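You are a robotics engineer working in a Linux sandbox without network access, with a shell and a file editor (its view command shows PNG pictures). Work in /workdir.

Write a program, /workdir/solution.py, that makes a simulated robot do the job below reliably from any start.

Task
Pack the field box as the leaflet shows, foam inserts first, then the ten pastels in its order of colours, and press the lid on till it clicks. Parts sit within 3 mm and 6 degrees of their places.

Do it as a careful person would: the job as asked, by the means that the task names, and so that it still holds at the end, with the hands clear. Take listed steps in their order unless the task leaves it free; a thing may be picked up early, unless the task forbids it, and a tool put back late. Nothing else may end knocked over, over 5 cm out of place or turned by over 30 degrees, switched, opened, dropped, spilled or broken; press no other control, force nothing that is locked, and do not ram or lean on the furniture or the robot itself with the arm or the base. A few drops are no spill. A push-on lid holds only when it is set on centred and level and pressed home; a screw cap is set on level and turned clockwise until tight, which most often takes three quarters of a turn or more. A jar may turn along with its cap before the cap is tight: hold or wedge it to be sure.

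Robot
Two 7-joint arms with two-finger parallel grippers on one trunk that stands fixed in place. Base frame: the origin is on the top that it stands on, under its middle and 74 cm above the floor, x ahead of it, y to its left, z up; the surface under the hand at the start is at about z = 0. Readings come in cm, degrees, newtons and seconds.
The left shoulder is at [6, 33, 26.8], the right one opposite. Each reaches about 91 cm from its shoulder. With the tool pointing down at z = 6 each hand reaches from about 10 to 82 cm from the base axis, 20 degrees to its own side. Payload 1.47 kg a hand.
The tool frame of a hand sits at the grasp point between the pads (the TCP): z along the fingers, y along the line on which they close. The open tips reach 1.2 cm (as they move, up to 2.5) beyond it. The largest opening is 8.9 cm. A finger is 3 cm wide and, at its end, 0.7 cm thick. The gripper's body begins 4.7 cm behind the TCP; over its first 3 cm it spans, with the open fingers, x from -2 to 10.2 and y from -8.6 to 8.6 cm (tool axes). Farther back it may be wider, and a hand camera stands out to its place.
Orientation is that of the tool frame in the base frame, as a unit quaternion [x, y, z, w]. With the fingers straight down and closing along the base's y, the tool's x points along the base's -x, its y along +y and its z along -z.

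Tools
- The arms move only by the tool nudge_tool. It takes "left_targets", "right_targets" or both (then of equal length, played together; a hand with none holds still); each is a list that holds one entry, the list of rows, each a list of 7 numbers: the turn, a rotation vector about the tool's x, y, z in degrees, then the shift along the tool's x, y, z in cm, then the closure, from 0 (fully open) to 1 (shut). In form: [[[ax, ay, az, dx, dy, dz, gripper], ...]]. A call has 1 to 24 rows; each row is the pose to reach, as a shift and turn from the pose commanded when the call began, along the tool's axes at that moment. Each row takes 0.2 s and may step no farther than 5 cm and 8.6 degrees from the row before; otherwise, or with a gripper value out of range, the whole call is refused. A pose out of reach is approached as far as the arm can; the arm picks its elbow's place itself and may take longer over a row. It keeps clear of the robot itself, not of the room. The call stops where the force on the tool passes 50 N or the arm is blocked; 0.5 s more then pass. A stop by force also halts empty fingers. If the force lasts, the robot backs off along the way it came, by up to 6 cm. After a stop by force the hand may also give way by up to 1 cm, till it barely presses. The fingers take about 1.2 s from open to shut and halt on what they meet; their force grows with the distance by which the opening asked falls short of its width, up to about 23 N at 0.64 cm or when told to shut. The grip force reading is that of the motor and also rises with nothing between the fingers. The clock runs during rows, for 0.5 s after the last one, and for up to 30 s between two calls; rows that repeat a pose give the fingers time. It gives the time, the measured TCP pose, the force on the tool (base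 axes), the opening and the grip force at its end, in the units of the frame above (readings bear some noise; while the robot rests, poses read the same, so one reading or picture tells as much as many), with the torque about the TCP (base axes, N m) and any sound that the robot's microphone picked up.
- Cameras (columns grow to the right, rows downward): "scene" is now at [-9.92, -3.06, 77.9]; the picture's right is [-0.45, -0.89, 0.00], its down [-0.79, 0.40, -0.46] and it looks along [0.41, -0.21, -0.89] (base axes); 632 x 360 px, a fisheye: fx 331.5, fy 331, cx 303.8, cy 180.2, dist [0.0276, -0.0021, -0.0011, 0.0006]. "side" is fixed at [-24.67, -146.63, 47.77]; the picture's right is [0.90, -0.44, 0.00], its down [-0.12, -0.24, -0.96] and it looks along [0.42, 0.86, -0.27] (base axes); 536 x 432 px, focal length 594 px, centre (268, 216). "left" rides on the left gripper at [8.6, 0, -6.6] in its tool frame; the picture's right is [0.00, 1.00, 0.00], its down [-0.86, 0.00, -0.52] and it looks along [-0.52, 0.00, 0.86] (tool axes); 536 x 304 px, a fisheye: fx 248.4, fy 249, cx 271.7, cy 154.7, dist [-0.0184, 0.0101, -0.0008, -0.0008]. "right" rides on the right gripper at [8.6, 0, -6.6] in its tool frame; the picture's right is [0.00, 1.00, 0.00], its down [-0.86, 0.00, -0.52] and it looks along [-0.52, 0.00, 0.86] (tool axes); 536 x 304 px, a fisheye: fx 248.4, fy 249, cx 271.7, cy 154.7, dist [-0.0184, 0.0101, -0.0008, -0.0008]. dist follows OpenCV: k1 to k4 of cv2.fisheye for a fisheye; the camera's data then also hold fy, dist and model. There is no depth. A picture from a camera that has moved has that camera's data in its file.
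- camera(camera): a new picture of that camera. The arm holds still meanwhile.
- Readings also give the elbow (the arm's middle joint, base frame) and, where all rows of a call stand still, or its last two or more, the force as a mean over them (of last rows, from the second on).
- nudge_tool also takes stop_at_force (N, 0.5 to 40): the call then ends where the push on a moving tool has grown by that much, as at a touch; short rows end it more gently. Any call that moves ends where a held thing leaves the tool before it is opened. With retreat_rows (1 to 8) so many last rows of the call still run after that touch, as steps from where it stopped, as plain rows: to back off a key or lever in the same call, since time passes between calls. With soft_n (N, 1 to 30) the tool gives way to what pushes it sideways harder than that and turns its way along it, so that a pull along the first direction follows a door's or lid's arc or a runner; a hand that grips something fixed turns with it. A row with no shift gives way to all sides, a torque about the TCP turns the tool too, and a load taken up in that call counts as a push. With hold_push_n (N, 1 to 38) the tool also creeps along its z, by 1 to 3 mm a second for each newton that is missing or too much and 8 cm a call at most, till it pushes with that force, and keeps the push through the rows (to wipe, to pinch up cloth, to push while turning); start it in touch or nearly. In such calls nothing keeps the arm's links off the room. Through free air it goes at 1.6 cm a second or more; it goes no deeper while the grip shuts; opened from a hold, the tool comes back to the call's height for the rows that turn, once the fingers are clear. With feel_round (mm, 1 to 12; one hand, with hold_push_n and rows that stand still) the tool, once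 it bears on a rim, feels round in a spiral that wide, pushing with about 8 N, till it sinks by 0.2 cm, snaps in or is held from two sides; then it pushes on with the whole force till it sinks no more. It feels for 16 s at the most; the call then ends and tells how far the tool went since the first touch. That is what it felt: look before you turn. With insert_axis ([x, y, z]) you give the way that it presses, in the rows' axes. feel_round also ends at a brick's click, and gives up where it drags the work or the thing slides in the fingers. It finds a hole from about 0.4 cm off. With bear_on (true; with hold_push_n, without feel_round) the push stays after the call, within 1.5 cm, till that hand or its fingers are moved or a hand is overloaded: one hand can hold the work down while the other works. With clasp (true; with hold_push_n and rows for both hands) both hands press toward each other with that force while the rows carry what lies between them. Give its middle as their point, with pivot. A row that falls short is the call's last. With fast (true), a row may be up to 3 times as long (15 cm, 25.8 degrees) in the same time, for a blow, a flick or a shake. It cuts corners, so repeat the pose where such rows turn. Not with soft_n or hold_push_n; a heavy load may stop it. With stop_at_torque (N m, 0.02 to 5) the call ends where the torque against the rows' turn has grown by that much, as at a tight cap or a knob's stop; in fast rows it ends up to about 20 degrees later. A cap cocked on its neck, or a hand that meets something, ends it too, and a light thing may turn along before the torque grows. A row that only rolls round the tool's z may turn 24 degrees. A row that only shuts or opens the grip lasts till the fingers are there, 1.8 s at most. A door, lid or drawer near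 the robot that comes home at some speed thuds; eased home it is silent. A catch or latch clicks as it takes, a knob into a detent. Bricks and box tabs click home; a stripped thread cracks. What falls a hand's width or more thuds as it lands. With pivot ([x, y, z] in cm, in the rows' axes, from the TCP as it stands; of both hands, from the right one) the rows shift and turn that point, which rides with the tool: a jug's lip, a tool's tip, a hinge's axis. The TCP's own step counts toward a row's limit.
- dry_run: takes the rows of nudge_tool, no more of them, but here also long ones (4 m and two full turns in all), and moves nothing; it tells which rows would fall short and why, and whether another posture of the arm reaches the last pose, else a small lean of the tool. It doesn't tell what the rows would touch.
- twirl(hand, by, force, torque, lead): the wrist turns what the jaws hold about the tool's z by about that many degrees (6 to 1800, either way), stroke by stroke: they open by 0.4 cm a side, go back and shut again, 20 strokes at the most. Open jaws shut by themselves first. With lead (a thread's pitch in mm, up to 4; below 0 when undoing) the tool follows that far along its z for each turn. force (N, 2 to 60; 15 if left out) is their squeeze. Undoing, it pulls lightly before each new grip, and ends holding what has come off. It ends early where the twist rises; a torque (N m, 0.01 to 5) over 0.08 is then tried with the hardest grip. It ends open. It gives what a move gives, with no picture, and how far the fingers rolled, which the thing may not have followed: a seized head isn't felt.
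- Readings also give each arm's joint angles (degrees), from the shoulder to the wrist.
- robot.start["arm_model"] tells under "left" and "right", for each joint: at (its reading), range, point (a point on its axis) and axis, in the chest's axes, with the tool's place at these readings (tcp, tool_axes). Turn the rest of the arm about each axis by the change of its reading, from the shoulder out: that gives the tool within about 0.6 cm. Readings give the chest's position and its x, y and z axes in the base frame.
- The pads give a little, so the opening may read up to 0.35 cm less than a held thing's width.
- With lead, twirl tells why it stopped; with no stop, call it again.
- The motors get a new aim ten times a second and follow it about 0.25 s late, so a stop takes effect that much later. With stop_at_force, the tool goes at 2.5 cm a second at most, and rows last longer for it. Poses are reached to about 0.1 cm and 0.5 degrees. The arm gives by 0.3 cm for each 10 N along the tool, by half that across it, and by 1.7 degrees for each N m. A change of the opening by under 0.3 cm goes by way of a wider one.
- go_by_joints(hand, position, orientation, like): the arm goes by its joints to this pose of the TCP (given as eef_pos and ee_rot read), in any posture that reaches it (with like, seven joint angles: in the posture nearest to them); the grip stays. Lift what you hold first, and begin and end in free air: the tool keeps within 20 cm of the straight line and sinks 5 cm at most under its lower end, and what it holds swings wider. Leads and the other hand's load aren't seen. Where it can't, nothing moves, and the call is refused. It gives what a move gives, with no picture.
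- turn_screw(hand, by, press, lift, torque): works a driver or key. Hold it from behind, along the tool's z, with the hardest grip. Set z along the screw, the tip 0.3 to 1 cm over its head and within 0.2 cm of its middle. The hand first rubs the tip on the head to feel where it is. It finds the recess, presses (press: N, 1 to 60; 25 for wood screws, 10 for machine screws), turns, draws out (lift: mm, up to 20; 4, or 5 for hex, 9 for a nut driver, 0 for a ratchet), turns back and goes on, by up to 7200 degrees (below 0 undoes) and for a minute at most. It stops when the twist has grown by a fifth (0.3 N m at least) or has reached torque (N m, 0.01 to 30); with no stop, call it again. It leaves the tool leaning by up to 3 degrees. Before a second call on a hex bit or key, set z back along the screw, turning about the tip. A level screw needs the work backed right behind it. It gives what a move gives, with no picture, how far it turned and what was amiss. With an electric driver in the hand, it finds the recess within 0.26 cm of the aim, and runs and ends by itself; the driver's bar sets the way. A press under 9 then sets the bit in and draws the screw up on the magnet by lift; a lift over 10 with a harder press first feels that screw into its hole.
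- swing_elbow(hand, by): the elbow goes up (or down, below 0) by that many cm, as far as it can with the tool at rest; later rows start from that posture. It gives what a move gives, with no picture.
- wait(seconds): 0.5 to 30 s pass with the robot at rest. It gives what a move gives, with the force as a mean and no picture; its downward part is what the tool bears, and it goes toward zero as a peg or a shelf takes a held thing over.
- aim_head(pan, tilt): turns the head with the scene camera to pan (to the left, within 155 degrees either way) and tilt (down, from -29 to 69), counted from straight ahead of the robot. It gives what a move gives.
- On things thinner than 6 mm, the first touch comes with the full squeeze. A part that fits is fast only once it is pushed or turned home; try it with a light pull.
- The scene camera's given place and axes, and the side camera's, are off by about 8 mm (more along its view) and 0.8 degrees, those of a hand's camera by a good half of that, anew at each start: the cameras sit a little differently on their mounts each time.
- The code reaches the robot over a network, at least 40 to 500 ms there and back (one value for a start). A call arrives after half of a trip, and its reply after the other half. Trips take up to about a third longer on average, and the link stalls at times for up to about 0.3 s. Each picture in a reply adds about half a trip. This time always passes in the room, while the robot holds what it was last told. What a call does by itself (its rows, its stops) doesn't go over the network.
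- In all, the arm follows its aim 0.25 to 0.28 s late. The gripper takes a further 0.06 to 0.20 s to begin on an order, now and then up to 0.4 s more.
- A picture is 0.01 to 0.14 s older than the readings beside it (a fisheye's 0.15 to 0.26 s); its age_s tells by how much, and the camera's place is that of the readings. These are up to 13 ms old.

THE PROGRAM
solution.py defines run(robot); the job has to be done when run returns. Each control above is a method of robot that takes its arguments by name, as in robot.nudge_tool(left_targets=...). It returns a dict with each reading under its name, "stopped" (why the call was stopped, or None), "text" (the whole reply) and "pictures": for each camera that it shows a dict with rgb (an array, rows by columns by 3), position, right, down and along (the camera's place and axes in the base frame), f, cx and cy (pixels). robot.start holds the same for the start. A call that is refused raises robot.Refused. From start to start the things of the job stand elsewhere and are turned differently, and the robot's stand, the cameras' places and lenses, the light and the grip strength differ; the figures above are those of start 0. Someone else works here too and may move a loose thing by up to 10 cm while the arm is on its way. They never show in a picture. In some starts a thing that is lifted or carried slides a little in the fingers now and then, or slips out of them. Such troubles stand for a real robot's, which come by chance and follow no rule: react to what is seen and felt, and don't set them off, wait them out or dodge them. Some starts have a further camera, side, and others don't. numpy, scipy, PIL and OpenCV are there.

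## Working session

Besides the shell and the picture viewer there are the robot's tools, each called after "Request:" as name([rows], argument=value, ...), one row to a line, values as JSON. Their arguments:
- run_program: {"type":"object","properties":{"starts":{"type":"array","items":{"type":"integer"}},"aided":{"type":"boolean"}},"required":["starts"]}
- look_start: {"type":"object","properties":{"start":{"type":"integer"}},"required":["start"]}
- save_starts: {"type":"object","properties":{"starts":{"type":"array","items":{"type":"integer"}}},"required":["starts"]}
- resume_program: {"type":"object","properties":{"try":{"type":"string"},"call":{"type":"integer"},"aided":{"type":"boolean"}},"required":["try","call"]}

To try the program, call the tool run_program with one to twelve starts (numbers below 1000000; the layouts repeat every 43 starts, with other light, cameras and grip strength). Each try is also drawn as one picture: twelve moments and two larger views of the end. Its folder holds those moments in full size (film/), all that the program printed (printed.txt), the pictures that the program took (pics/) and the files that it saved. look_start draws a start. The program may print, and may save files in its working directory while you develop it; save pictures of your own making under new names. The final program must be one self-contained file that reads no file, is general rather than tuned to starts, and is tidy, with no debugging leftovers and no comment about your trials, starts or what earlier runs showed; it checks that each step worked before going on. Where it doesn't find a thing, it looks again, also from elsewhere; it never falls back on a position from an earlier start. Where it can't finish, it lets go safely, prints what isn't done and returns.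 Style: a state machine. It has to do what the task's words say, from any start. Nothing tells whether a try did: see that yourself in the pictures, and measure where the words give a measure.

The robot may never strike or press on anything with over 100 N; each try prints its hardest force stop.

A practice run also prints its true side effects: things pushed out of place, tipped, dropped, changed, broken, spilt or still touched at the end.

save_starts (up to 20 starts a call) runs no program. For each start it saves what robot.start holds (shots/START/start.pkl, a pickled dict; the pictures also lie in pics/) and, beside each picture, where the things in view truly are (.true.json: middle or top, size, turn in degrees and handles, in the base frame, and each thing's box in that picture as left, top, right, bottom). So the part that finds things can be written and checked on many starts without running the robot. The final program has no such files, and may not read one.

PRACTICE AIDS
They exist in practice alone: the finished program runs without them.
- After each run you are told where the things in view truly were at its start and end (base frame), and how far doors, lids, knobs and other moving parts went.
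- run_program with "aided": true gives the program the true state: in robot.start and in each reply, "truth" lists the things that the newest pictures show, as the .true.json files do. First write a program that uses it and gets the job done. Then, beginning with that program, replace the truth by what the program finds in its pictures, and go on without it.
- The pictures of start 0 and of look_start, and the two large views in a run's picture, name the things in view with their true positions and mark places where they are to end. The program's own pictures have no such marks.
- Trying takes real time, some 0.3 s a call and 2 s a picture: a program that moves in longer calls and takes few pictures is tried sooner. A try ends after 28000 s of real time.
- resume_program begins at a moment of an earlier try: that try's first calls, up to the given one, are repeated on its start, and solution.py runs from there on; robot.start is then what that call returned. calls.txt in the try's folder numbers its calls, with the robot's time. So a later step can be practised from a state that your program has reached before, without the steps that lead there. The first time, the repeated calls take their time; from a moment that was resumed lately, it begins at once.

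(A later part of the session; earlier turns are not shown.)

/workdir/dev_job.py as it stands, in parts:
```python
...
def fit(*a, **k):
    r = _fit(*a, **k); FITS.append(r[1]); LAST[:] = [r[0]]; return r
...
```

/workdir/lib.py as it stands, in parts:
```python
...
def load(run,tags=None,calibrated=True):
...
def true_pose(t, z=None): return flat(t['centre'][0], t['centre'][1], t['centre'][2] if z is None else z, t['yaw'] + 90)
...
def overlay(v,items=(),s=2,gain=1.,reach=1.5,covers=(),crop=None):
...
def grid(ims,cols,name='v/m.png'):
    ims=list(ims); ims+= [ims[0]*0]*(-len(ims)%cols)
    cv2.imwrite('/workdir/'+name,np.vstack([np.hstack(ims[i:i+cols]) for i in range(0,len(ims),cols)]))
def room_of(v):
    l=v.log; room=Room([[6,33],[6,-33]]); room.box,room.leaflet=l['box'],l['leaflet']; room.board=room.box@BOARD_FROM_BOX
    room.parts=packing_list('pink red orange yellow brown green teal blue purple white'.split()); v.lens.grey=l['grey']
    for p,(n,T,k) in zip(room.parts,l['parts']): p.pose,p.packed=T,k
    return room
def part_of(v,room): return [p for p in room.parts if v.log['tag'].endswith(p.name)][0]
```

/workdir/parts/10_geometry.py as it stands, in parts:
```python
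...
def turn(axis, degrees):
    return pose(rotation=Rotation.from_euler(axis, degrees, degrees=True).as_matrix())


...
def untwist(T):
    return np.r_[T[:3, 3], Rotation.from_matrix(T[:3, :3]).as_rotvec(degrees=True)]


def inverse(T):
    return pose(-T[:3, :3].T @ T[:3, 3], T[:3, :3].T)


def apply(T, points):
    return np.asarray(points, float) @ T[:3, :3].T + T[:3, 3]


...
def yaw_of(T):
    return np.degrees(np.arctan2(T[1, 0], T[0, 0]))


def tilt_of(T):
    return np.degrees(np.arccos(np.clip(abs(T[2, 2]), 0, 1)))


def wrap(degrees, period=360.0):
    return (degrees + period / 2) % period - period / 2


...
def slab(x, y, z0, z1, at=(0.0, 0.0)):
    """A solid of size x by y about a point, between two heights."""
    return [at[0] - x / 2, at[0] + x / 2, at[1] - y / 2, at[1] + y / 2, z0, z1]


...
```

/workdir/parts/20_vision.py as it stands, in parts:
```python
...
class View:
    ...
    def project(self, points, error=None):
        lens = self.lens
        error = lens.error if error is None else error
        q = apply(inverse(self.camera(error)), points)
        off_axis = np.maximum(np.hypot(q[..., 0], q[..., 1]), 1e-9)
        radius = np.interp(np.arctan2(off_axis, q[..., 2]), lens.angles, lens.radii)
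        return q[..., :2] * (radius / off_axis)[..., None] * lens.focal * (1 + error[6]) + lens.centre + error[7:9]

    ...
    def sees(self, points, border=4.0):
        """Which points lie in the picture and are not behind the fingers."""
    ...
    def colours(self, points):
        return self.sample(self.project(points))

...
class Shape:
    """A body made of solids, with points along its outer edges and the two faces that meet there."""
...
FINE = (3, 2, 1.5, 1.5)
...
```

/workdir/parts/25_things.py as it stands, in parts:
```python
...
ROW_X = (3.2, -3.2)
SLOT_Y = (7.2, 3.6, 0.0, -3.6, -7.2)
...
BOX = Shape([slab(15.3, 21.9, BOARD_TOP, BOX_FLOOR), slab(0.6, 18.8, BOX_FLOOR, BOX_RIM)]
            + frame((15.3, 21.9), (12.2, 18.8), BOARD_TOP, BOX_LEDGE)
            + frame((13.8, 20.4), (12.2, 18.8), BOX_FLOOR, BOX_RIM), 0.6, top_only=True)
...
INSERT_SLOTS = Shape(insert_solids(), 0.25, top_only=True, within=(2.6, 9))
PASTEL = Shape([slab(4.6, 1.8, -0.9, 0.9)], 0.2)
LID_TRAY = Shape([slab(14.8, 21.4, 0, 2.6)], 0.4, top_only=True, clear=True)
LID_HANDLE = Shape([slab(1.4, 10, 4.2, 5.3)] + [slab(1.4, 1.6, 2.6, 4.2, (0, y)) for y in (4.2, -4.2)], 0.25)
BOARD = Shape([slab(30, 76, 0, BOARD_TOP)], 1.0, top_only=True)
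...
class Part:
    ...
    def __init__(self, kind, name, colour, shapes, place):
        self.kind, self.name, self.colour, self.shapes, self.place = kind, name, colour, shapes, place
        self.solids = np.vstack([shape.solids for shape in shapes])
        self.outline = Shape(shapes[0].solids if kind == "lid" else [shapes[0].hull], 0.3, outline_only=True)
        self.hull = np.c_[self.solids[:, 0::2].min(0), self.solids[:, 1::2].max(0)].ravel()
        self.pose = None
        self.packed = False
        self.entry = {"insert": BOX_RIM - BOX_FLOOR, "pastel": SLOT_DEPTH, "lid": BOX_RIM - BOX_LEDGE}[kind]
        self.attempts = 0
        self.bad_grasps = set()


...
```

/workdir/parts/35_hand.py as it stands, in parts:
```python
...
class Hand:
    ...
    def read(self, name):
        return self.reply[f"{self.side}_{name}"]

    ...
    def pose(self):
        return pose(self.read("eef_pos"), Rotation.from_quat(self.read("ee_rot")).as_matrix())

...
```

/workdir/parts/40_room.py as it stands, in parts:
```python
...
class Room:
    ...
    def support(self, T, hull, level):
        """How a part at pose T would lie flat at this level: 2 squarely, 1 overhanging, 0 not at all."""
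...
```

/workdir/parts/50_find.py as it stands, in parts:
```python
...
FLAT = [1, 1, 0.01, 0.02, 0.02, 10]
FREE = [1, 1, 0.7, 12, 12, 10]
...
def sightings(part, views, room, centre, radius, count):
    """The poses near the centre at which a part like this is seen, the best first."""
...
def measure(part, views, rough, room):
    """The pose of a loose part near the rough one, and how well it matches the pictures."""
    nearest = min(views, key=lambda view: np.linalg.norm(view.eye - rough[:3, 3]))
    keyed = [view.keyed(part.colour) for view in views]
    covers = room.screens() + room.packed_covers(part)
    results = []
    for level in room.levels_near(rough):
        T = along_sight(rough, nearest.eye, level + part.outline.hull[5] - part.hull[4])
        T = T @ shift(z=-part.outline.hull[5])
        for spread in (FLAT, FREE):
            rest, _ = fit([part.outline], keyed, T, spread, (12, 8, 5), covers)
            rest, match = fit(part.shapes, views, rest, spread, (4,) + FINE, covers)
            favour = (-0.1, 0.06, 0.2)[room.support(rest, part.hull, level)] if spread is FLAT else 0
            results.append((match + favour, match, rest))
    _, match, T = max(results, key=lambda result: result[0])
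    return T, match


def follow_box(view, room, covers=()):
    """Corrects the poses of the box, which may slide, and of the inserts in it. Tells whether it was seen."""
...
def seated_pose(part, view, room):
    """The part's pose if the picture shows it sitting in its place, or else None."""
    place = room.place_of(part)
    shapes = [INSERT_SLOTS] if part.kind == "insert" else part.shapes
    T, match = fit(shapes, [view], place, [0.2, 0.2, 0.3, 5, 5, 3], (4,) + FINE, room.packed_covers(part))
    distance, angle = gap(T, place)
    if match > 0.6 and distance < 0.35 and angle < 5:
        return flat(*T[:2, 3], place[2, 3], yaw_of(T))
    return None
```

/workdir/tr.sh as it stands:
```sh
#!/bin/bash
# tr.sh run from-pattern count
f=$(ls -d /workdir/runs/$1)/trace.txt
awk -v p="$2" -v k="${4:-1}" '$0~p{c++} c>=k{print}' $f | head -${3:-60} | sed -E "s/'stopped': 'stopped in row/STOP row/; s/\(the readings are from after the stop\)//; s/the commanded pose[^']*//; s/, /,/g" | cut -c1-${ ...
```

View /workdir/v/m.png

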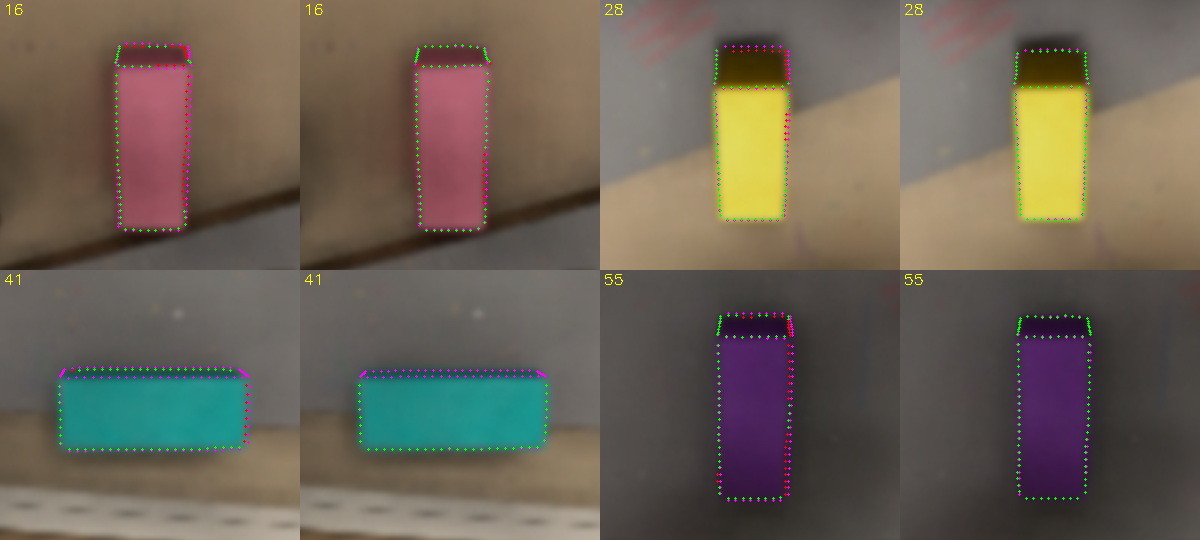

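```bash
cd /workdir && ls runs; cat > t14.py <<'E'
exec(open('lib.py').read())
import sys
for run in sys.argv[1:]:
  vs=[v for v in load(run,['approach','carry']) if 'pastel' in v.log['tag']]
  for kind in ('approach','carry'):
    for d in (0,0.04,0.06,0.08,0.1):
        S=Shape([slab(4.6-d,1.8-d,-0.9+d/2,0.9-d/2)],0.2); out=[]
        for v in vs:
            if not v.log['tag'].startswith(kind): continue
            col=v.log['tag'].split()[1]
            t=[t for t in v.log['truth'] if col in t['name']]
            if not t or t[0]['tilt']>1: continue
            T0=true_pose(t[0])
            T,m=fit([S],[v],T0,FREE,(4,)+FINE)
            out.append((T[2,3]-T0[2,3],tilt_of(T),m))
        out=np.array(out); 
        if len(out): print(run,kind,d,len(out),np.median(out,0),out.std(0))
E
python3 t14.py 012_start33 $(ls runs | grep -E '^01[01]')
```

```text
002_start1
005_start0
006_start5
006_start9
007_start0
008_start10
008_start14
009_start12
009_start14
009_start2
009_start27
009_start33
009_start41
010_start33
011_start33
012_start33
012_start33 approach 0 15 [-0.38  2.28  1.  ] [0.11 0.86 0.03]
012_start33 approach 0.04 15 [-0.13  1.94  1.  ] [0.09 0.89 0.07]
012_start33 approach 0.06 15 [0.   1.77 1.  ] [0.11 0.96 0.07]
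012_start33 approach 0.08 15 [0.14 1.64 0.99] [0.11 0.9  0.08]
012_start33 approach 0.1 15 [0.28 1.49 0.97] [0.15 0.86 0.09]
012_start33 carry 0 10 [-0.06  1.42  0.79] [0.08 0.83 0.02]
012_start33 carry 0.04 10 [0.12 2.18 0.81] [0.09 0.76 0.02]
012_start33 carry 0.06 10 [0.19 2.38 0.81] [0.07 0.83 0.04]
012_start33 carry 0.08 10 [0.29 3.04 0.81] [0.08 0.66 0.02]
012_start33 carry 0.1 10 [0.38 3.16 0.81] [0.08 0.63 0.02]
```

```bash
cd /workdir && cat > t15.py <<'E'
exec(open('lib.py').read())
vs=load('012_start33',[65,66,67,69])
ims=[]
for v in vs:
    room=room_of(v); p=part_of(v,room); l=v.log
    t=[t for t in l['truth'] if 'lid' in t['name']][0]
    print(v.i,t, v.tool[:3,3], None if l['held0'] is None else (v.tool@l['held0'])[:3,3])
    T=p.pose if l['held0'] is None else v.tool@l['held0']
    ims+= [overlay(v,[],1.5,gain=1.2)]
grid(ims,2)
E
python3 t15.py;  ./tr.sh 012_start33 '===== pick lid' 14
```

```text
65 {'name': 'acrylic lid', 'centre': [43.3, 0.5, 4.5], 'size': [21.4, 14.8, 5.3], 'yaw': -90.0, 'tilt': 0, 'foot_top_z': [1.8, 7.1]} [43.29  0.28 15.57] None
66 {'name': 'acrylic lid', 'centre': [42.8, -24.9, 8.0], 'size': [21.4, 14.8, 5.3], 'yaw': 90.0, 'tilt': 0, 'foot_top_z': [5.4, 10.7]} [ 42.75 -24.92  11.1 ] [ 42.75 -24.94   5.38]
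67 {'name': 'acrylic lid', 'centre': [42.8, -24.9, 23.9], 'size': [21.4, 14.8, 5.3], 'yaw': 90.0, 'tilt': 0, 'foot_top_z': [21.3, 26.6]} [ 42.78 -24.95  27.03] [ 42.78 -24.97  21.31]
69 {'name': 'acrylic lid', 'centre': [43.0, -51.8, 3.7], 'size': [21.4, 14.8, 5.3], 'yaw': 90.0, 'tilt': 0, 'foot_top_z': [1.0, 6.3]} [ 42.97 -52.02  14.74] None
# ===== pick lid
476 924.9 nudge {'stop_at_force': 6} p[43.4,0.52,10.02] f[0.3,-0.1,0.2] w4.02 
477 927.9 nudge {'stop_at_force': 4} p[43.39,0.5,7.51] f[0.0,0.1,0.2] w4.02 
478 929.6 nudge  p[43.37,0.5,7.52] f[-0.12,-0.02,0.37] w1.44 
479 931.1 nudge  p[43.29,0.46,10.59] f[0.3,-0.4,-2.2] w1.44 
# -> carry cpu 0.0 fits []
# ===== carry lid
480 937.1 nudge  p[45.0,-16.58,13.98] f[0.3,0.5,-2.9] w1.44 
481 940.8 nudge  p[42.74,-24.92,11.1] f[0.7,-1.5,-3.3] w1.44 
483 look #66 carry lid
484 944.3 nudge  p[42.75,-24.98,27.01] f[-0.2,0.3,-1.7] w1.44 
486 look #67 carry lid
# -> set_down cpu 1.0 fits [0. 0. 0. 0.] held [ 0.02  0.22 -0.42 -2.54  0.09  0.23] est [ 42.76 -25.18  20.89] true [[42.8,-24.9,23.9]]
# ===== set_down lid
```

View /workdir/v/m.png

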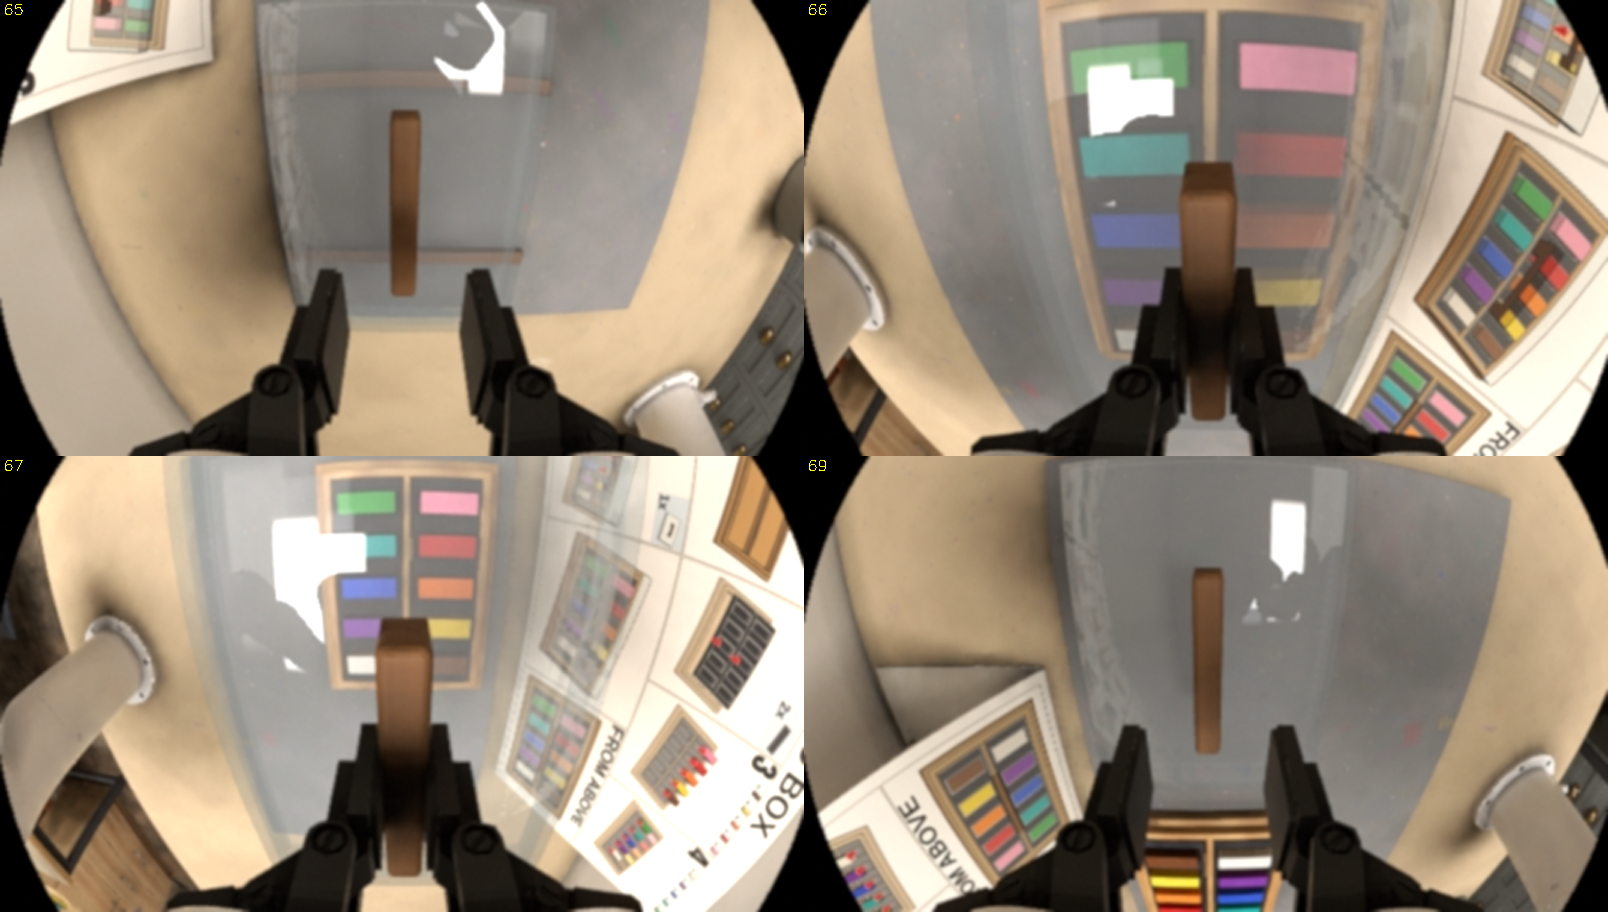

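```bash
cd /workdir && cat > t15.py <<'E'
exec(open('lib.py').read())
vs=load('012_start33',[66,70])
ims=[]
for v in vs:
    room=room_of(v); p=part_of(v,room); l=v.log
    t=[t for t in l['truth'] if 'lid' in t['name']][0]
    print(v.i,t, v.tool[:3,3], None if l['held0'] is None else (v.tool@l['held0'])[:3,3])
    T=v.tool@l['held0']
    ims+= [overlay(v,[(LID_HANDLE,T),(LID_TRAY,T)],3,gain=1.3,crop=(0,0,536,304))]
grid(ims,1)
E
python3 t15.py
```

```text
66 {'name': 'acrylic lid', 'centre': [42.8, -24.9, 8.0], 'size': [21.4, 14.8, 5.3], 'yaw': 90.0, 'tilt': 0, 'foot_top_z': [5.4, 10.7]} [ 42.75 -24.92  11.1 ] [ 42.75 -24.94   5.38]
70 {'name': 'acrylic lid', 'centre': [42.8, -24.7, 8.0], 'size': [21.4, 14.8, 5.3], 'yaw': -90.0, 'tilt': 0, 'foot_top_z': [5.2, 10.7]} [ 42.81 -24.96  11.06] [ 42.81 -24.98   5.34]
```

View /workdir/v/m.png

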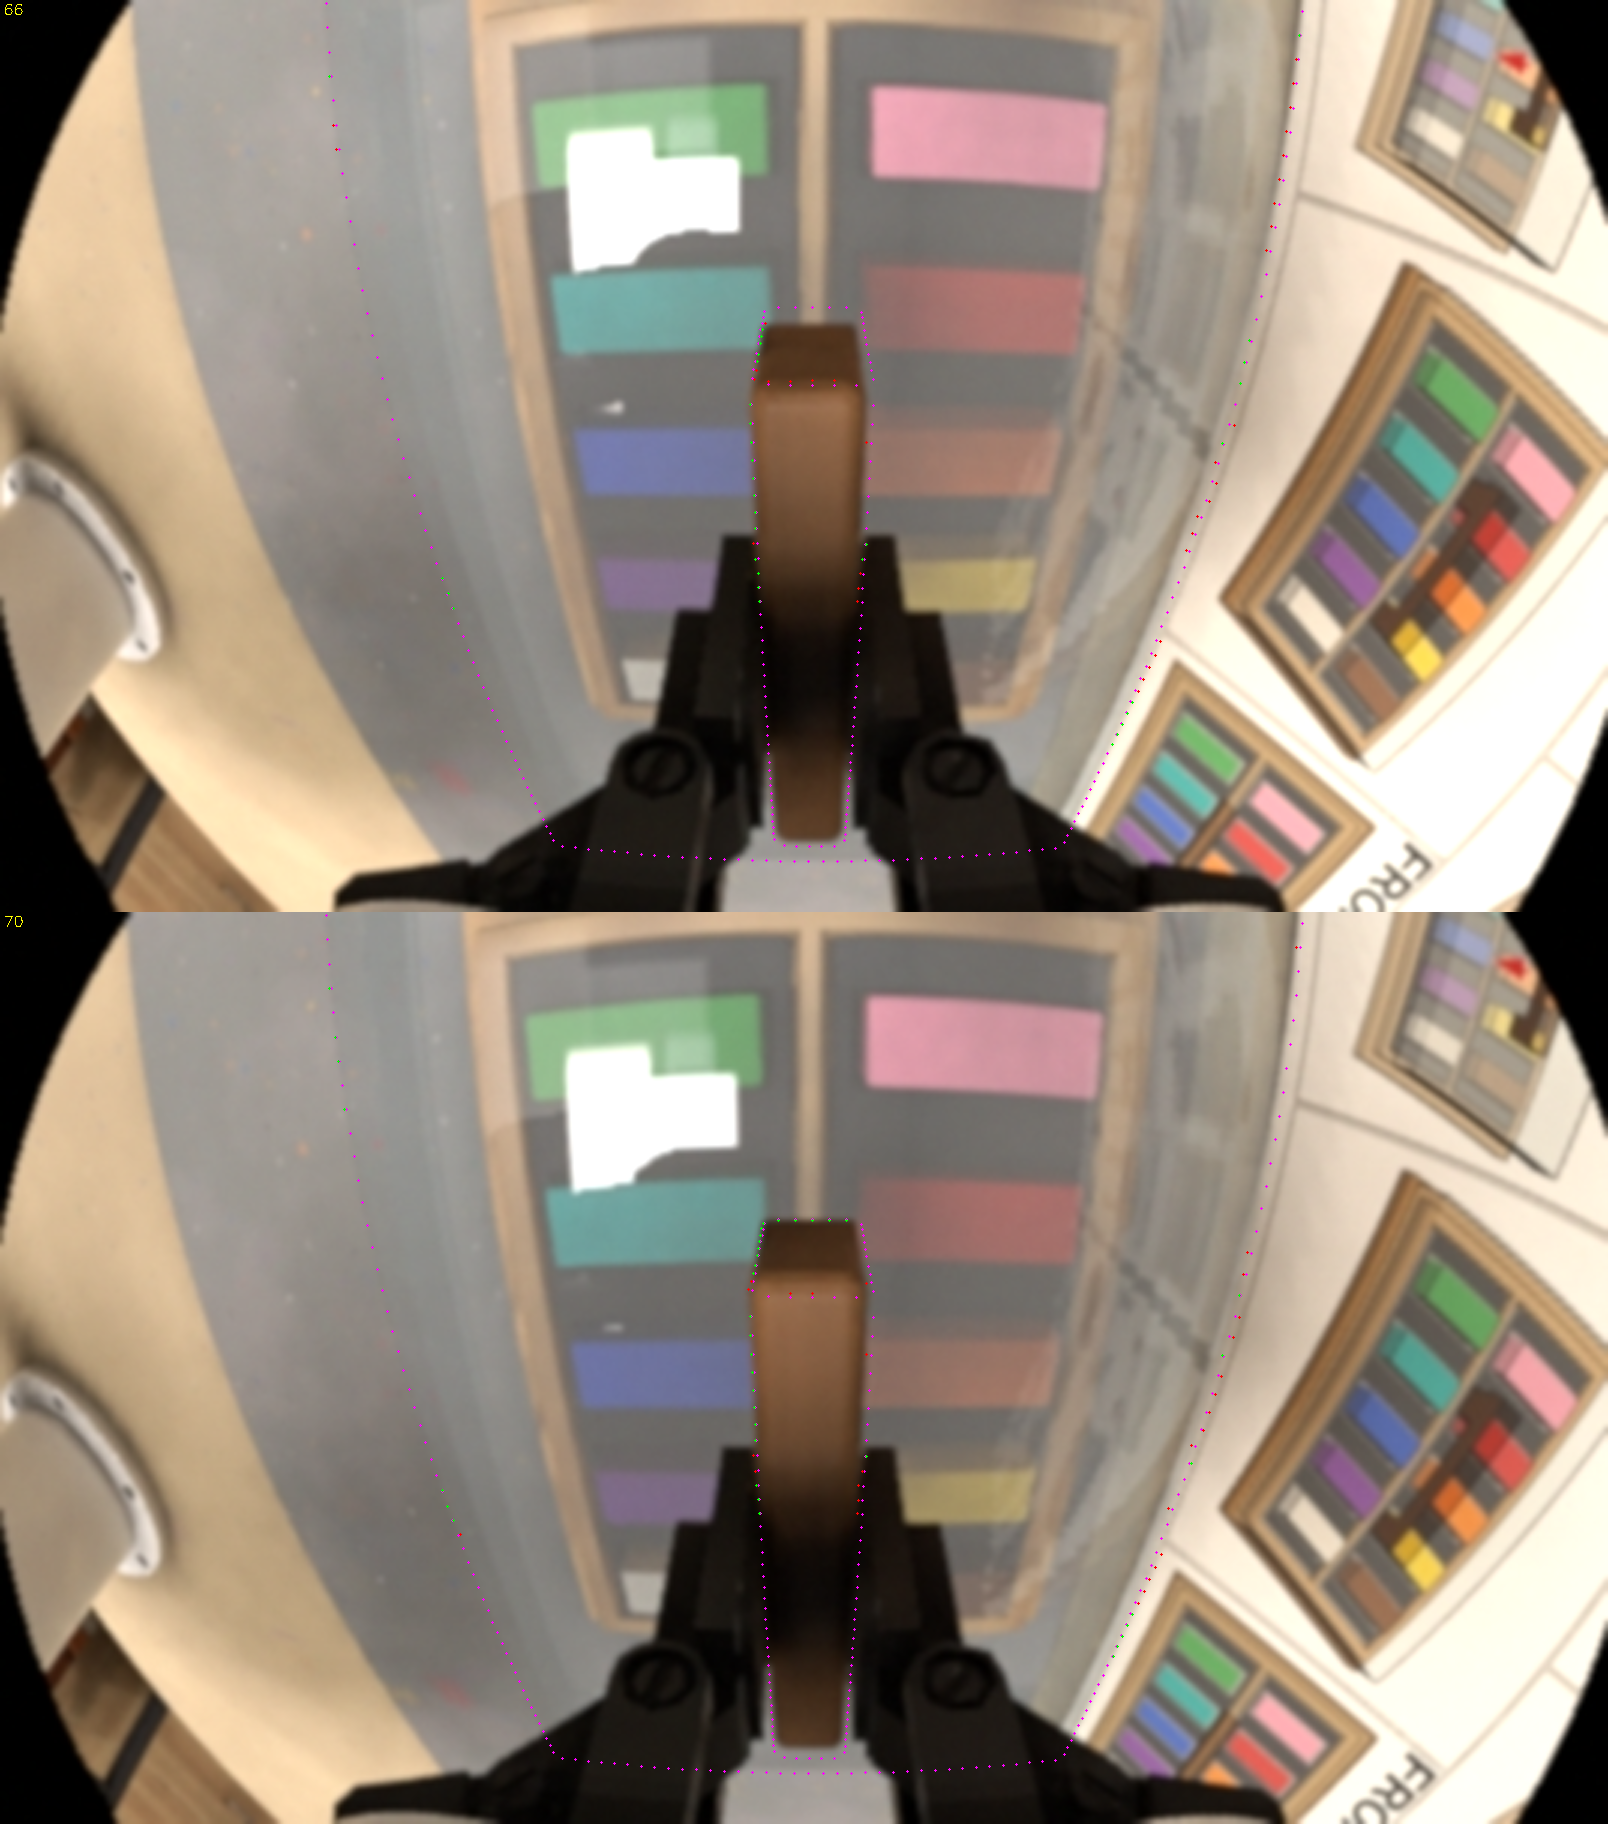

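```bash
cd /workdir && cat > t15.py <<'E'
exec(open('lib.py').read())
ims=[]
for run,idx in (('012_start33',[64,65,69,66]),('012_start33',[0,1,2,3,4,5,6,7,8,9])):
  for v in load(run,idx):
    t=[t for t in v.log['truth'] if 'lid' in t['name']]
    if not t: continue
    t=t[0]
    T=true_pose(t,t['foot_top_z'][0])
    c=v.project(apply(T,[[0,0,4.5]]))[0]
    if not v.sees(apply(T,[[0,0,4.5]]),30)[0] and v.i!=66: continue
    d=np.linalg.norm(v.eye-T[:3,3]); print(v.i,d,apply(inverse(T),v.eye))
    r=int(248*7/max(d-4,14))
    im=cv2.getRectSubPix(np.clip(v.rgb[...,::-1]*1.5,0,255).astype(np.uint8),(2*r,2*r),tuple(map(float,c)))
    ims.append(cv2.resize(im,(400,400),interpolation=cv2.INTER_CUBIC))
grid(ims,4)
E
python3 t15.py
```

```text
64 22.170717891966504 [ 0.39  9.08 20.22]
65 22.766088865806168 [ 0.11 -8.82 20.99]
66 15.51387109779732 [ 0.13 -8.57 12.93]
69 22.767365634283486 [-0.01  8.78 21.  ]
0 50.22037165267459 [ -3.61 -22.64  44.68]
1 40.44414506305854 [  5.1  -25.13  31.27]
8 49.99620420959724 [-18.67 -25.81  38.53]
9 39.837842482574835 [-8.83 -3.67 38.67]
```

View /workdir/v/m.png

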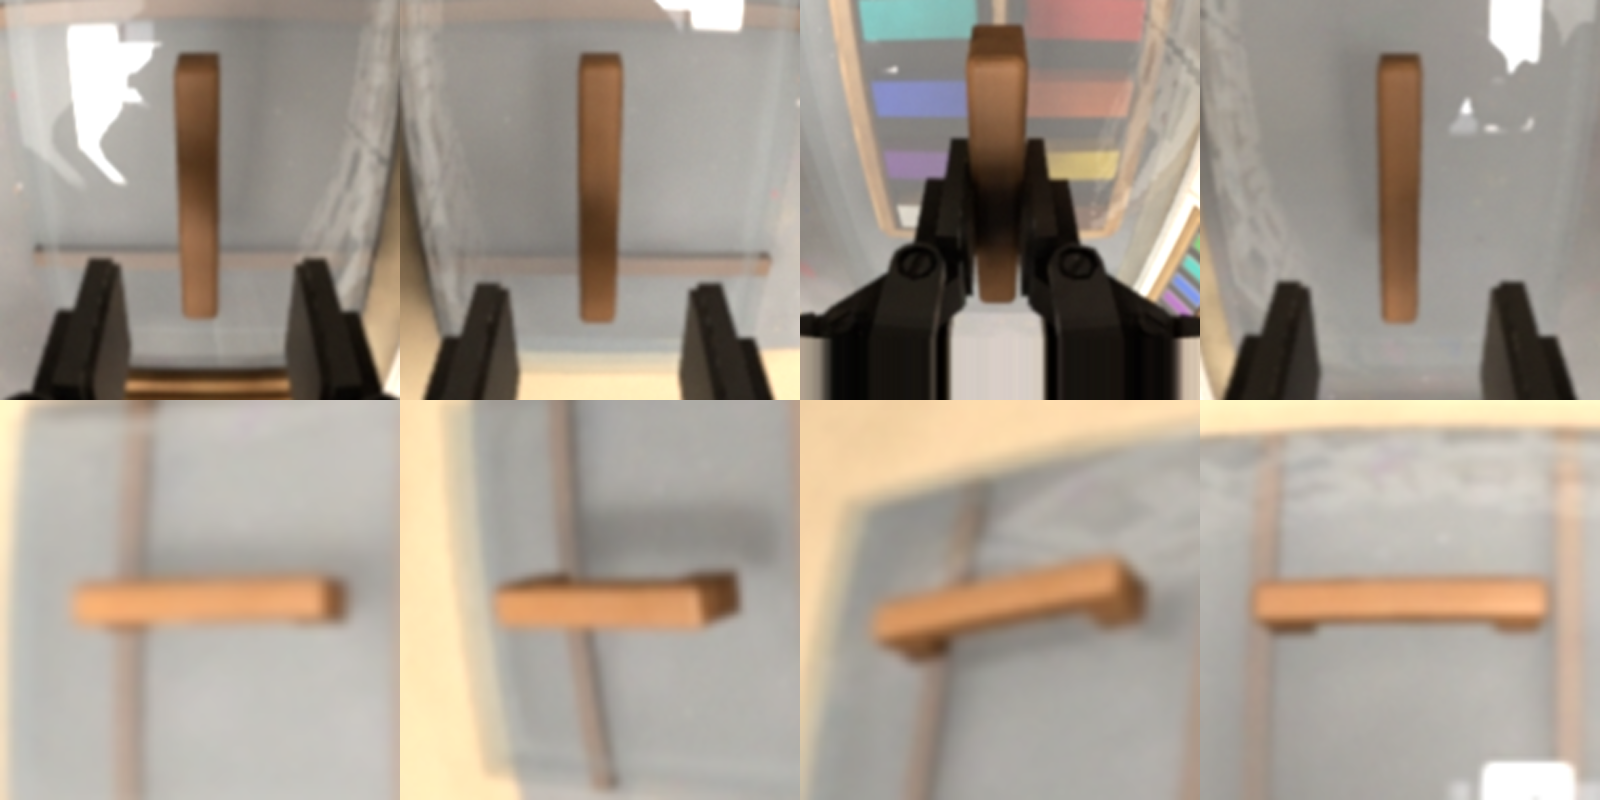

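```bash
cd /workdir && cat > t16.py <<'E'
exec(open('lib.py').read())
rows=[]
for v in load('012_start33',range(64,82)):
    t=[t for t in v.log['truth'] if 'lid' in t['name']]
    if not t: continue
    t=t[0]; f=t['foot_top_z']
    if abs(f[1]-f[0]-5.3)>0.11: print(v.i,'tilted',f); continue
    T=true_pose(t,t['centre'][2]-2.65)
    if abs(f[0]-1.0)<.05 or abs(f[0]-1.8)<.05: T[2,3]=f[0]
    e=apply(inverse(T),v.eye)
    if e[1]<0: T=T@turn('z',180); e=apply(inverse(T),v.eye)
    ys=np.arange(-6.5,7.5,0.01)
    P=np.c_[ys*0,ys,ys*0+5.3]
    c=np.mean([v.colours(apply(T,P+[dx,0,0])) for dx in (-.2,0,.2)],0)
    c=ndimage.gaussian_filter1d(c,3,axis=0)
    g=np.linalg.norm(np.gradient(c,axis=0),axis=1)
    far=ys[(ys<-4)][g[ys<-4].argmax()]
    gs=-np.gradient(c,axis=0).sum(1)
    m=(ys>4.4)&(ys<5.3); cr=ys[m][gs[m].argmax()]
    m=(ys>cr+0.15); near=ys[m][g[m].argmax()]
    # foot on z=2.6
    foot=e[1]+(near-e[1])*(e[2]-2.6)/(e[2]-5.3)
    bot=e[1]+(near-e[1])*(e[2]-4.2)/(e[2]-5.3)
    w=[]
    for y in (3.5,):
        xs=np.arange(-1.2,1.2,0.005); c=ndimage.gaussian_filter1d(v.colours(apply(T,np.c_[xs,xs*0+y,xs*0+5.3])),4,axis=0); g=np.linalg.norm(np.gradient(c,axis=0),axis=1)
        w+=[xs[xs<0][g[xs<0].argmax()],xs[xs>0][g[xs>0].argmax()]]
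    print(v.i,v.log['tag'],e,'far %.2f crease %.2f near %.2f foot %.2f bot %.2f'%(far,cr,near,foot,bot),np.array(w),'w %.2f'%(w[1]-w[0]))
E
python3 t16.py
```

```text
64 approach lid [ 0.39  9.08 20.22] far -4.85 crease 4.78 near 5.39 foot 4.72 bot 5.12 [-0.72  0.63] w 1.35
65 approach lid [-0.11  8.82 20.99] far -4.94 crease 4.91 near 5.34 foot 4.74 bot 5.10 [-0.72  0.64] w 1.36
66 carry lid [-0.13  8.57 12.98] far -4.95 crease 4.88 near 5.71 foot 4.70 bot 5.30 [-0.79  0.55] w 1.34
67 carry lid [-0.1   8.54 13.01] far -5.04 crease 4.84 near 5.67 foot 4.66 bot 5.26 [-0.76  0.58] w 1.34
68 tilted [3.4, 9.6]
69 approach lid [-0.01  8.78 21.  ] far -4.96 crease 5.02 near 5.31 foot 4.71 bot 5.07 [-0.71  0.64] w 1.35
70 tilted [5.2, 10.7]
71 tilted [21.3, 26.8]
72 tilted [3.4, 9.7]
73 approach lid [-0.11  8.25 20.9 ] far -4.91 crease 4.98 near 5.28 foot 4.77 bot 5.07 [-0.76  0.66] w 1.42
74 carry lid [-0.    8.47 12.97] far -4.85 crease 5.06 near 5.71 foot 4.74 bot 5.31 [-0.71  0.63] w 1.34
75 carry lid [-0.01  8.48 12.97] far -4.85 crease 5.07 near 5.72 foot 4.75 bot 5.32 [-0.72  0.62] w 1.34
76 tilted [3.5, 9.7]
77 approach lid [ 0.03  8.85 20.97] far -4.93 crease 5.04 near 5.34 foot 4.73 bot 5.09 [-0.74  0.63] w 1.37
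78 carry lid [ 0.02  8.33 12.95] far -4.94 crease 4.89 near 5.65 foot 4.70 bot 5.26 [-0.7   0.66] w 1.35
79 carry lid [-0.02  8.29 12.87] far -4.84 crease 5.02 near 5.64 foot 4.69 bot 5.25 [-0.73  0.61] w 1.34
80 tilted [3.5, 9.5]
```

```bash
cd /workdir && python3 - <<'E'
import re
p='parts/25_things.py'; s=open(p).read()
s=s.replace('''LID_HANDLE = Shape([slab(1.4, 10, 4.2, 5.3)] + [slab(1.4, 1.6, 2.6, 4.2, (0, y)) for y in (4.2, -4.2)], 0.25)''',
'''LID_HANDLE = Shape([slab(1.35, 9.85, 4.2, 5.3)] + [slab(1.35, 1.6, 2.6, 4.2, (0, y)) for y in (3.9, -3.9)], 0.2)''')
s=s.replace('''PASTEL = Shape([slab(4.6, 1.8, -0.9, 0.9)], 0.2)
''','''PASTEL = Shape([slab(4.6, 1.8, -0.9, 0.9)], 0.2)
PASTEL_AFAR = Shape([slab(4.54, 1.74, -0.87, 0.87)], 0.2)    # blur and rounded edges make it look smaller
''')
s=s.replace('''        self.solids = np.vstack([shape.solids for shape in shapes])
''','''        self.afar = [PASTEL_AFAR] if kind == "pastel" else shapes
        self.solids = np.vstack([shape.solids for shape in shapes])
        self.opaque = np.vstack([shape.solids for shape in shapes if not shape.clear])
''')
open(p,'w').write(s)
p='parts/50_find.py'; s=open(p).read()
s=s.replace('''            rest, match = fit(part.shapes, views, rest, spread, (4,) + FINE, covers)
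            favour = (-0.1, 0.06, 0.2)[room.support(rest, part.hull, level)] if spread is FLAT else 0
''','''            rest, match = fit(part.afar, views, rest, spread, (4,) + FINE, covers)
            if spread is FLAT:
                favour = (-0.1, 0.06, 0.2)[room.support(rest, part.hull, level)]
            else:
                favour = -0.1 * (tilt_of(rest) * part.hull[1:4:2].max() < 14)
''')
s=s.replace('''shapes = [INSERT_SLOTS] if part.kind == "insert" else part.shapes''','''shapes = [INSERT_SLOTS] if part.kind == "insert" else part.afar''')
open(p,'w').write(s)
E
cat > t17.py <<'E'
exec(open('lib.py').read())
import sys
for v in load('012_start33',['approach']):
    room=room_of(v); p=part_of(v,room); l=v.log
    ts=[t for t in l['truth'] if (p.colour if p.kind=='pastel' else p.kind) in t['name']]
    if p.pose is None: continue
    t=min(ts,key=lambda t:np.linalg.norm(np.array(t['centre'])[:2]-p.pose[:2,3]))
    s=sightings(p,[v],room,p.pose[:3,3],6+p.hull[3],1)
    U=true_pose(t,t['foot_top_z'][0] if p.kind=='lid' else None)
    print(v.i,p.name,s[0][:3,3]-U[:3,3],round(wrap(yaw_of(s[0])-yaw_of(U),180),1),round(tilt_of(s[0]),1),t['tilt']) if s else print(v.i,'none')
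for v in load('012_start33',['carry lid']):
    room=room_of(v); p=part_of(v,room); l=v.log
    t=[t for t in l['truth'] if 'lid' in t['name']][0]; b=[t for t in l['truth'] if 'field box' in t['name']][0]
    U=true_pose(t,t['centre'][2]-2.65)
    T0=v.tool@l['held0']
    for tilt in (0.7,3):
      for shapes in ([LID_HANDLE],[LID_HANDLE,LID_TRAY]):
        T,m=fit(shapes,[v],T0,[.06,.25,.25,tilt,.7,.7],(5,4)+FINE)
        print(v.i,tilt,len(shapes),'lid',T[:3,3]-U[:3,3],untwist(inverse(T0)@T)[3:],round(m,2))
    b0=room.box.copy()
    ok=follow_box(v,room,[(T,p.opaque)])
    print('   box',ok,b0[:2,3],room.box[:2,3],round(yaw_of(b0),2),round(yaw_of(room.box),2),b['centre'],b['yaw'])
E
python3 t17.py
```

```text
10 back foam insert [-0.02  0.03 -0.01] 0.4 0.0 0
13 front foam insert [-0.04  0.02 -0.01] 0.4 0.0 0
16 pink pastel [ 0.03  0.02 -0.  ] 0.7 0.0 0
19 pink pastel [-0.02  0.05  0.  ] 0.5 0.0 0
22 red pastel [ 0.02 -0.   -0.  ] 0.6 0.0 0
25 orange pastel [-0.02  0.03 -0.  ] 0.3 0.0 0
28 yellow pastel [-0.03  0.04 -0.  ] 0.3 0.0 0
31 yellow pastel [-0.05  0.05  0.  ] 0.5 0.0 0
34 brown pastel [ 0.04  0.04 -0.  ] 0.7 0.0 0
37 green pastel [ 0.   -0.03  0.  ] 0.4 0.0 0
40 teal pastel [ 0.01 -0.03 -0.  ] -0.7 0.0 0
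41 teal pastel [ 0.02 -0.04 -0.  ] 0.2 0.0 0
44 teal pastel [-0.01  0.01 -0.  ] 0.5 0.0 0
47 blue pastel [0.05 0.07 0.02] 0.4 8.2 17
48 blue pastel [-0.06  0.   -0.21] -1.4 14.1 17
49 blue pastel [ 0.09 -0.02 -0.16] -2.1 14.8 17
52 blue pastel [-0.04  0.01 -0.  ] -0.0 0.0 0
55 purple pastel [-0.01 -0.04 -0.  ] -0.4 0.0 0
58 purple pastel [0.03 0.01 0.  ] -0.1 0.0 0
61 white pastel [ 0.02 -0.02  0.  ] -0.1 0.0 0
64 lid [-0.03 -0.14 -0.  ] 0.3 0.0 0
65 lid [ 0.03  0.01 -0.  ] 0.2 0.0 0
69 lid [ 0.02 -0.01 -0.  ] -0.1 0.0 0
73 lid [-0.04  0.04 -0.  ] 0.4 0.0 0
77 lid [ 0.05 -0.02 -0.  ] 0.1 0.0 0
66 0.7 1 lid [-0.07  0.01  0.02] [-0.34  0.12  0.18] 0.82
66 0.7 2 lid [-0.05 -0.01  0.01] [-0.04  0.17  0.4 ] 0.54
66 3 1 lid [-0.07  0.04 -0.02] [-0.85  0.12  0.18] 0.87
66 3 2 lid [-0.05 -0.01  0.01] [-0.04  0.17  0.4 ] 0.54
   box False [ 42.81 -24.96] [ 42.81 -24.96] 0.19 0.19 [42.9, -25.0, 2.1] -90.0
67 0.7 1 lid [-0.05 -0.02  0.02] [-0.45  0.05  0.17] 0.87
67 0.7 2 lid [-0.04 -0.07  0.04] [-0.08  0.11  0.15] 0.79
67 3 1 lid [-0.05 -0.   -0.03] [-0.83  0.05  0.19] 0.87
67 3 2 lid [-0.04 -0.07  0.04] [-0.07  0.12  0.16] 0.8
   box False [ 42.81 -24.96] [ 42.81 -24.96] 0.19 0.19 [42.9, -25.0, 2.1] -90.0
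70 0.7 1 lid [ 0.   -0.16 -0.01] [-0.05 -0.28  0.12] 0.73
70 0.7 2 lid [ 0.   -0.05 -0.03] [-0.21 -0.1   0.43] 0.56
70 3 1 lid [-0.02  0.01 -0.06] [ 0.4  -0.01  0.25] 0.83
70 3 2 lid [-0.   -0.06 -0.02] [-0.3  -0.09  0.41] 0.53
   box False [ 42.81 -24.96] [ 42.81 -24.96] 0.19 0.19 [42.9, -25.0, 2.1] -90.0
71 0.7 1 lid [-0.05 -0.12  0.02] [-0.04 -0.29  0.09] 0.76
71 0.7 2 lid [-0.07 -0.15  0.04] [-0.35 -0.05  0.21] 0.71
71 3 1 lid [-0.05 -0.13  0.03] [-0.18 -0.29  0.09] 0.74
71 3 2 lid [-0.05 -0.16  0.06] [-0.5 -0.1  0.3] 0.7
   box False [ 42.81 -24.96] [ 42.81 -24.96] 0.19 0.19 [42.9, -25.0, 2.1] -90.0
74 0.7 1 lid [-0.01  0.04  0.  ] [ 0.2  -0.19  0.19] 0.84
74 0.7 2 lid [ 0.   -0.01 -0.04] [-0.14 -0.21  0.45] 0.61
74 3 1 lid [-0.01  0.05 -0.01] [ 0.33 -0.19  0.18] 0.84
74 3 2 lid [ 0.   -0.02 -0.04] [-0.18 -0.2   0.45] 0.6
   box False [ 42.81 -24.96] [ 42.81 -24.96] 0.19 0.19 [42.9, -25.0, 2.1] -90.0
75 0.7 1 lid [-0.03  0.04 -0.02] [ 0.22 -0.17  0.14] 0.81
75 0.7 2 lid [-0.01  0.   -0.  ] [-0.2  -0.35  0.21] 0.78
75 3 1 lid [-0.03  0.05 -0.04] [ 0.4  -0.17  0.14] 0.84
75 3 2 lid [-0.01  0.    0.  ] [-0.23 -0.36  0.22] 0.78
   box False [ 42.81 -24.96] [ 42.81 -24.96] 0.19 0.19 [42.9, -25.0, 2.1] -90.0
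78 0.7 1 lid [-0.01 -0.16  0.02] [0.01 0.24 0.15] 0.77
78 0.7 2 lid [-0.11 -0.13 -0.2 ] [-1.   -0.56 -0.27] 0.67
78 3 1 lid [-0.02  0.16 -0.13] [-2.8   0.11  0.11] 0.94
78 3 2 lid [-0.1  -0.1  -0.22] [-1.26 -0.5  -0.23] 0.67
   box False [ 42.81 -24.96] [ 42.81 -24.96] 0.19 0.19 [42.9, -25.0, 2.1] -90.0
79 0.7 1 lid [-0.05 -0.2  -0.06] [-0.    0.3   0.07] 0.74
79 0.7 2 lid [-0.05 -0.21 -0.03] [0.19 0.17 0.26] 0.77
79 3 1 lid [-0.07  0.1  -0.22] [-2.69  0.1   0.09] 0.92
79 3 2 lid [-0.05 -0.21 -0.03] [0.21 0.17 0.27] 0.79
   box False [ 42.81 -24.96] [ 42.81 -24.96] 0.19 0.19 [42.9, -25.0, 2.1] -90.0
```

```bash
cd /workdir && cat > t18.py <<'E'
exec(open('lib.py').read())
ims=[]
for v in load('012_start33',[66,67]):
    room=room_of(v); p=part_of(v,room); l=v.log
    T=v.tool@l['held0']
    cov=[(T,p.opaque)]+[(q.pose,q.solids) for q in room.parts if q.packed]
    B,m=fit([BOX],[v],room.box,[0.15,0.15,.01,.02,.02,.4],(4,)+FINE,cov); print(B[:2,3],yaw_of(B),m)
    tops=Shape([slab(4.56,1.76,3.3-.88,3.3+.88,(x,y)) for x in ROW_X for y in SLOT_Y],0.3,top_only=True)
    B,m=fit([tops],[v],room.box,[0.15,0.15,.01,.02,.02,.4],(4,)+FINE,cov[:1]); print(B[:2,3],yaw_of(B),m)
    ims+=[overlay(v,[(BOX,room.box),(tops,room.box)],3,gain=1.2,covers=cov[:1],crop=(120,0,420,280))]
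grid(ims,2)
E
python3 t18.py
```

```text
[ 42.85 -24.96] 0.28869578980266547 0.3828125
[ 42.91 -24.88] 0.648916119680298 0.6888888888888889
[ 42.87 -25.04] 0.3886946309341875 0.4915254237288136
[ 42.92 -24.9 ] 0.43404304955123996 0.8289473684210527
```

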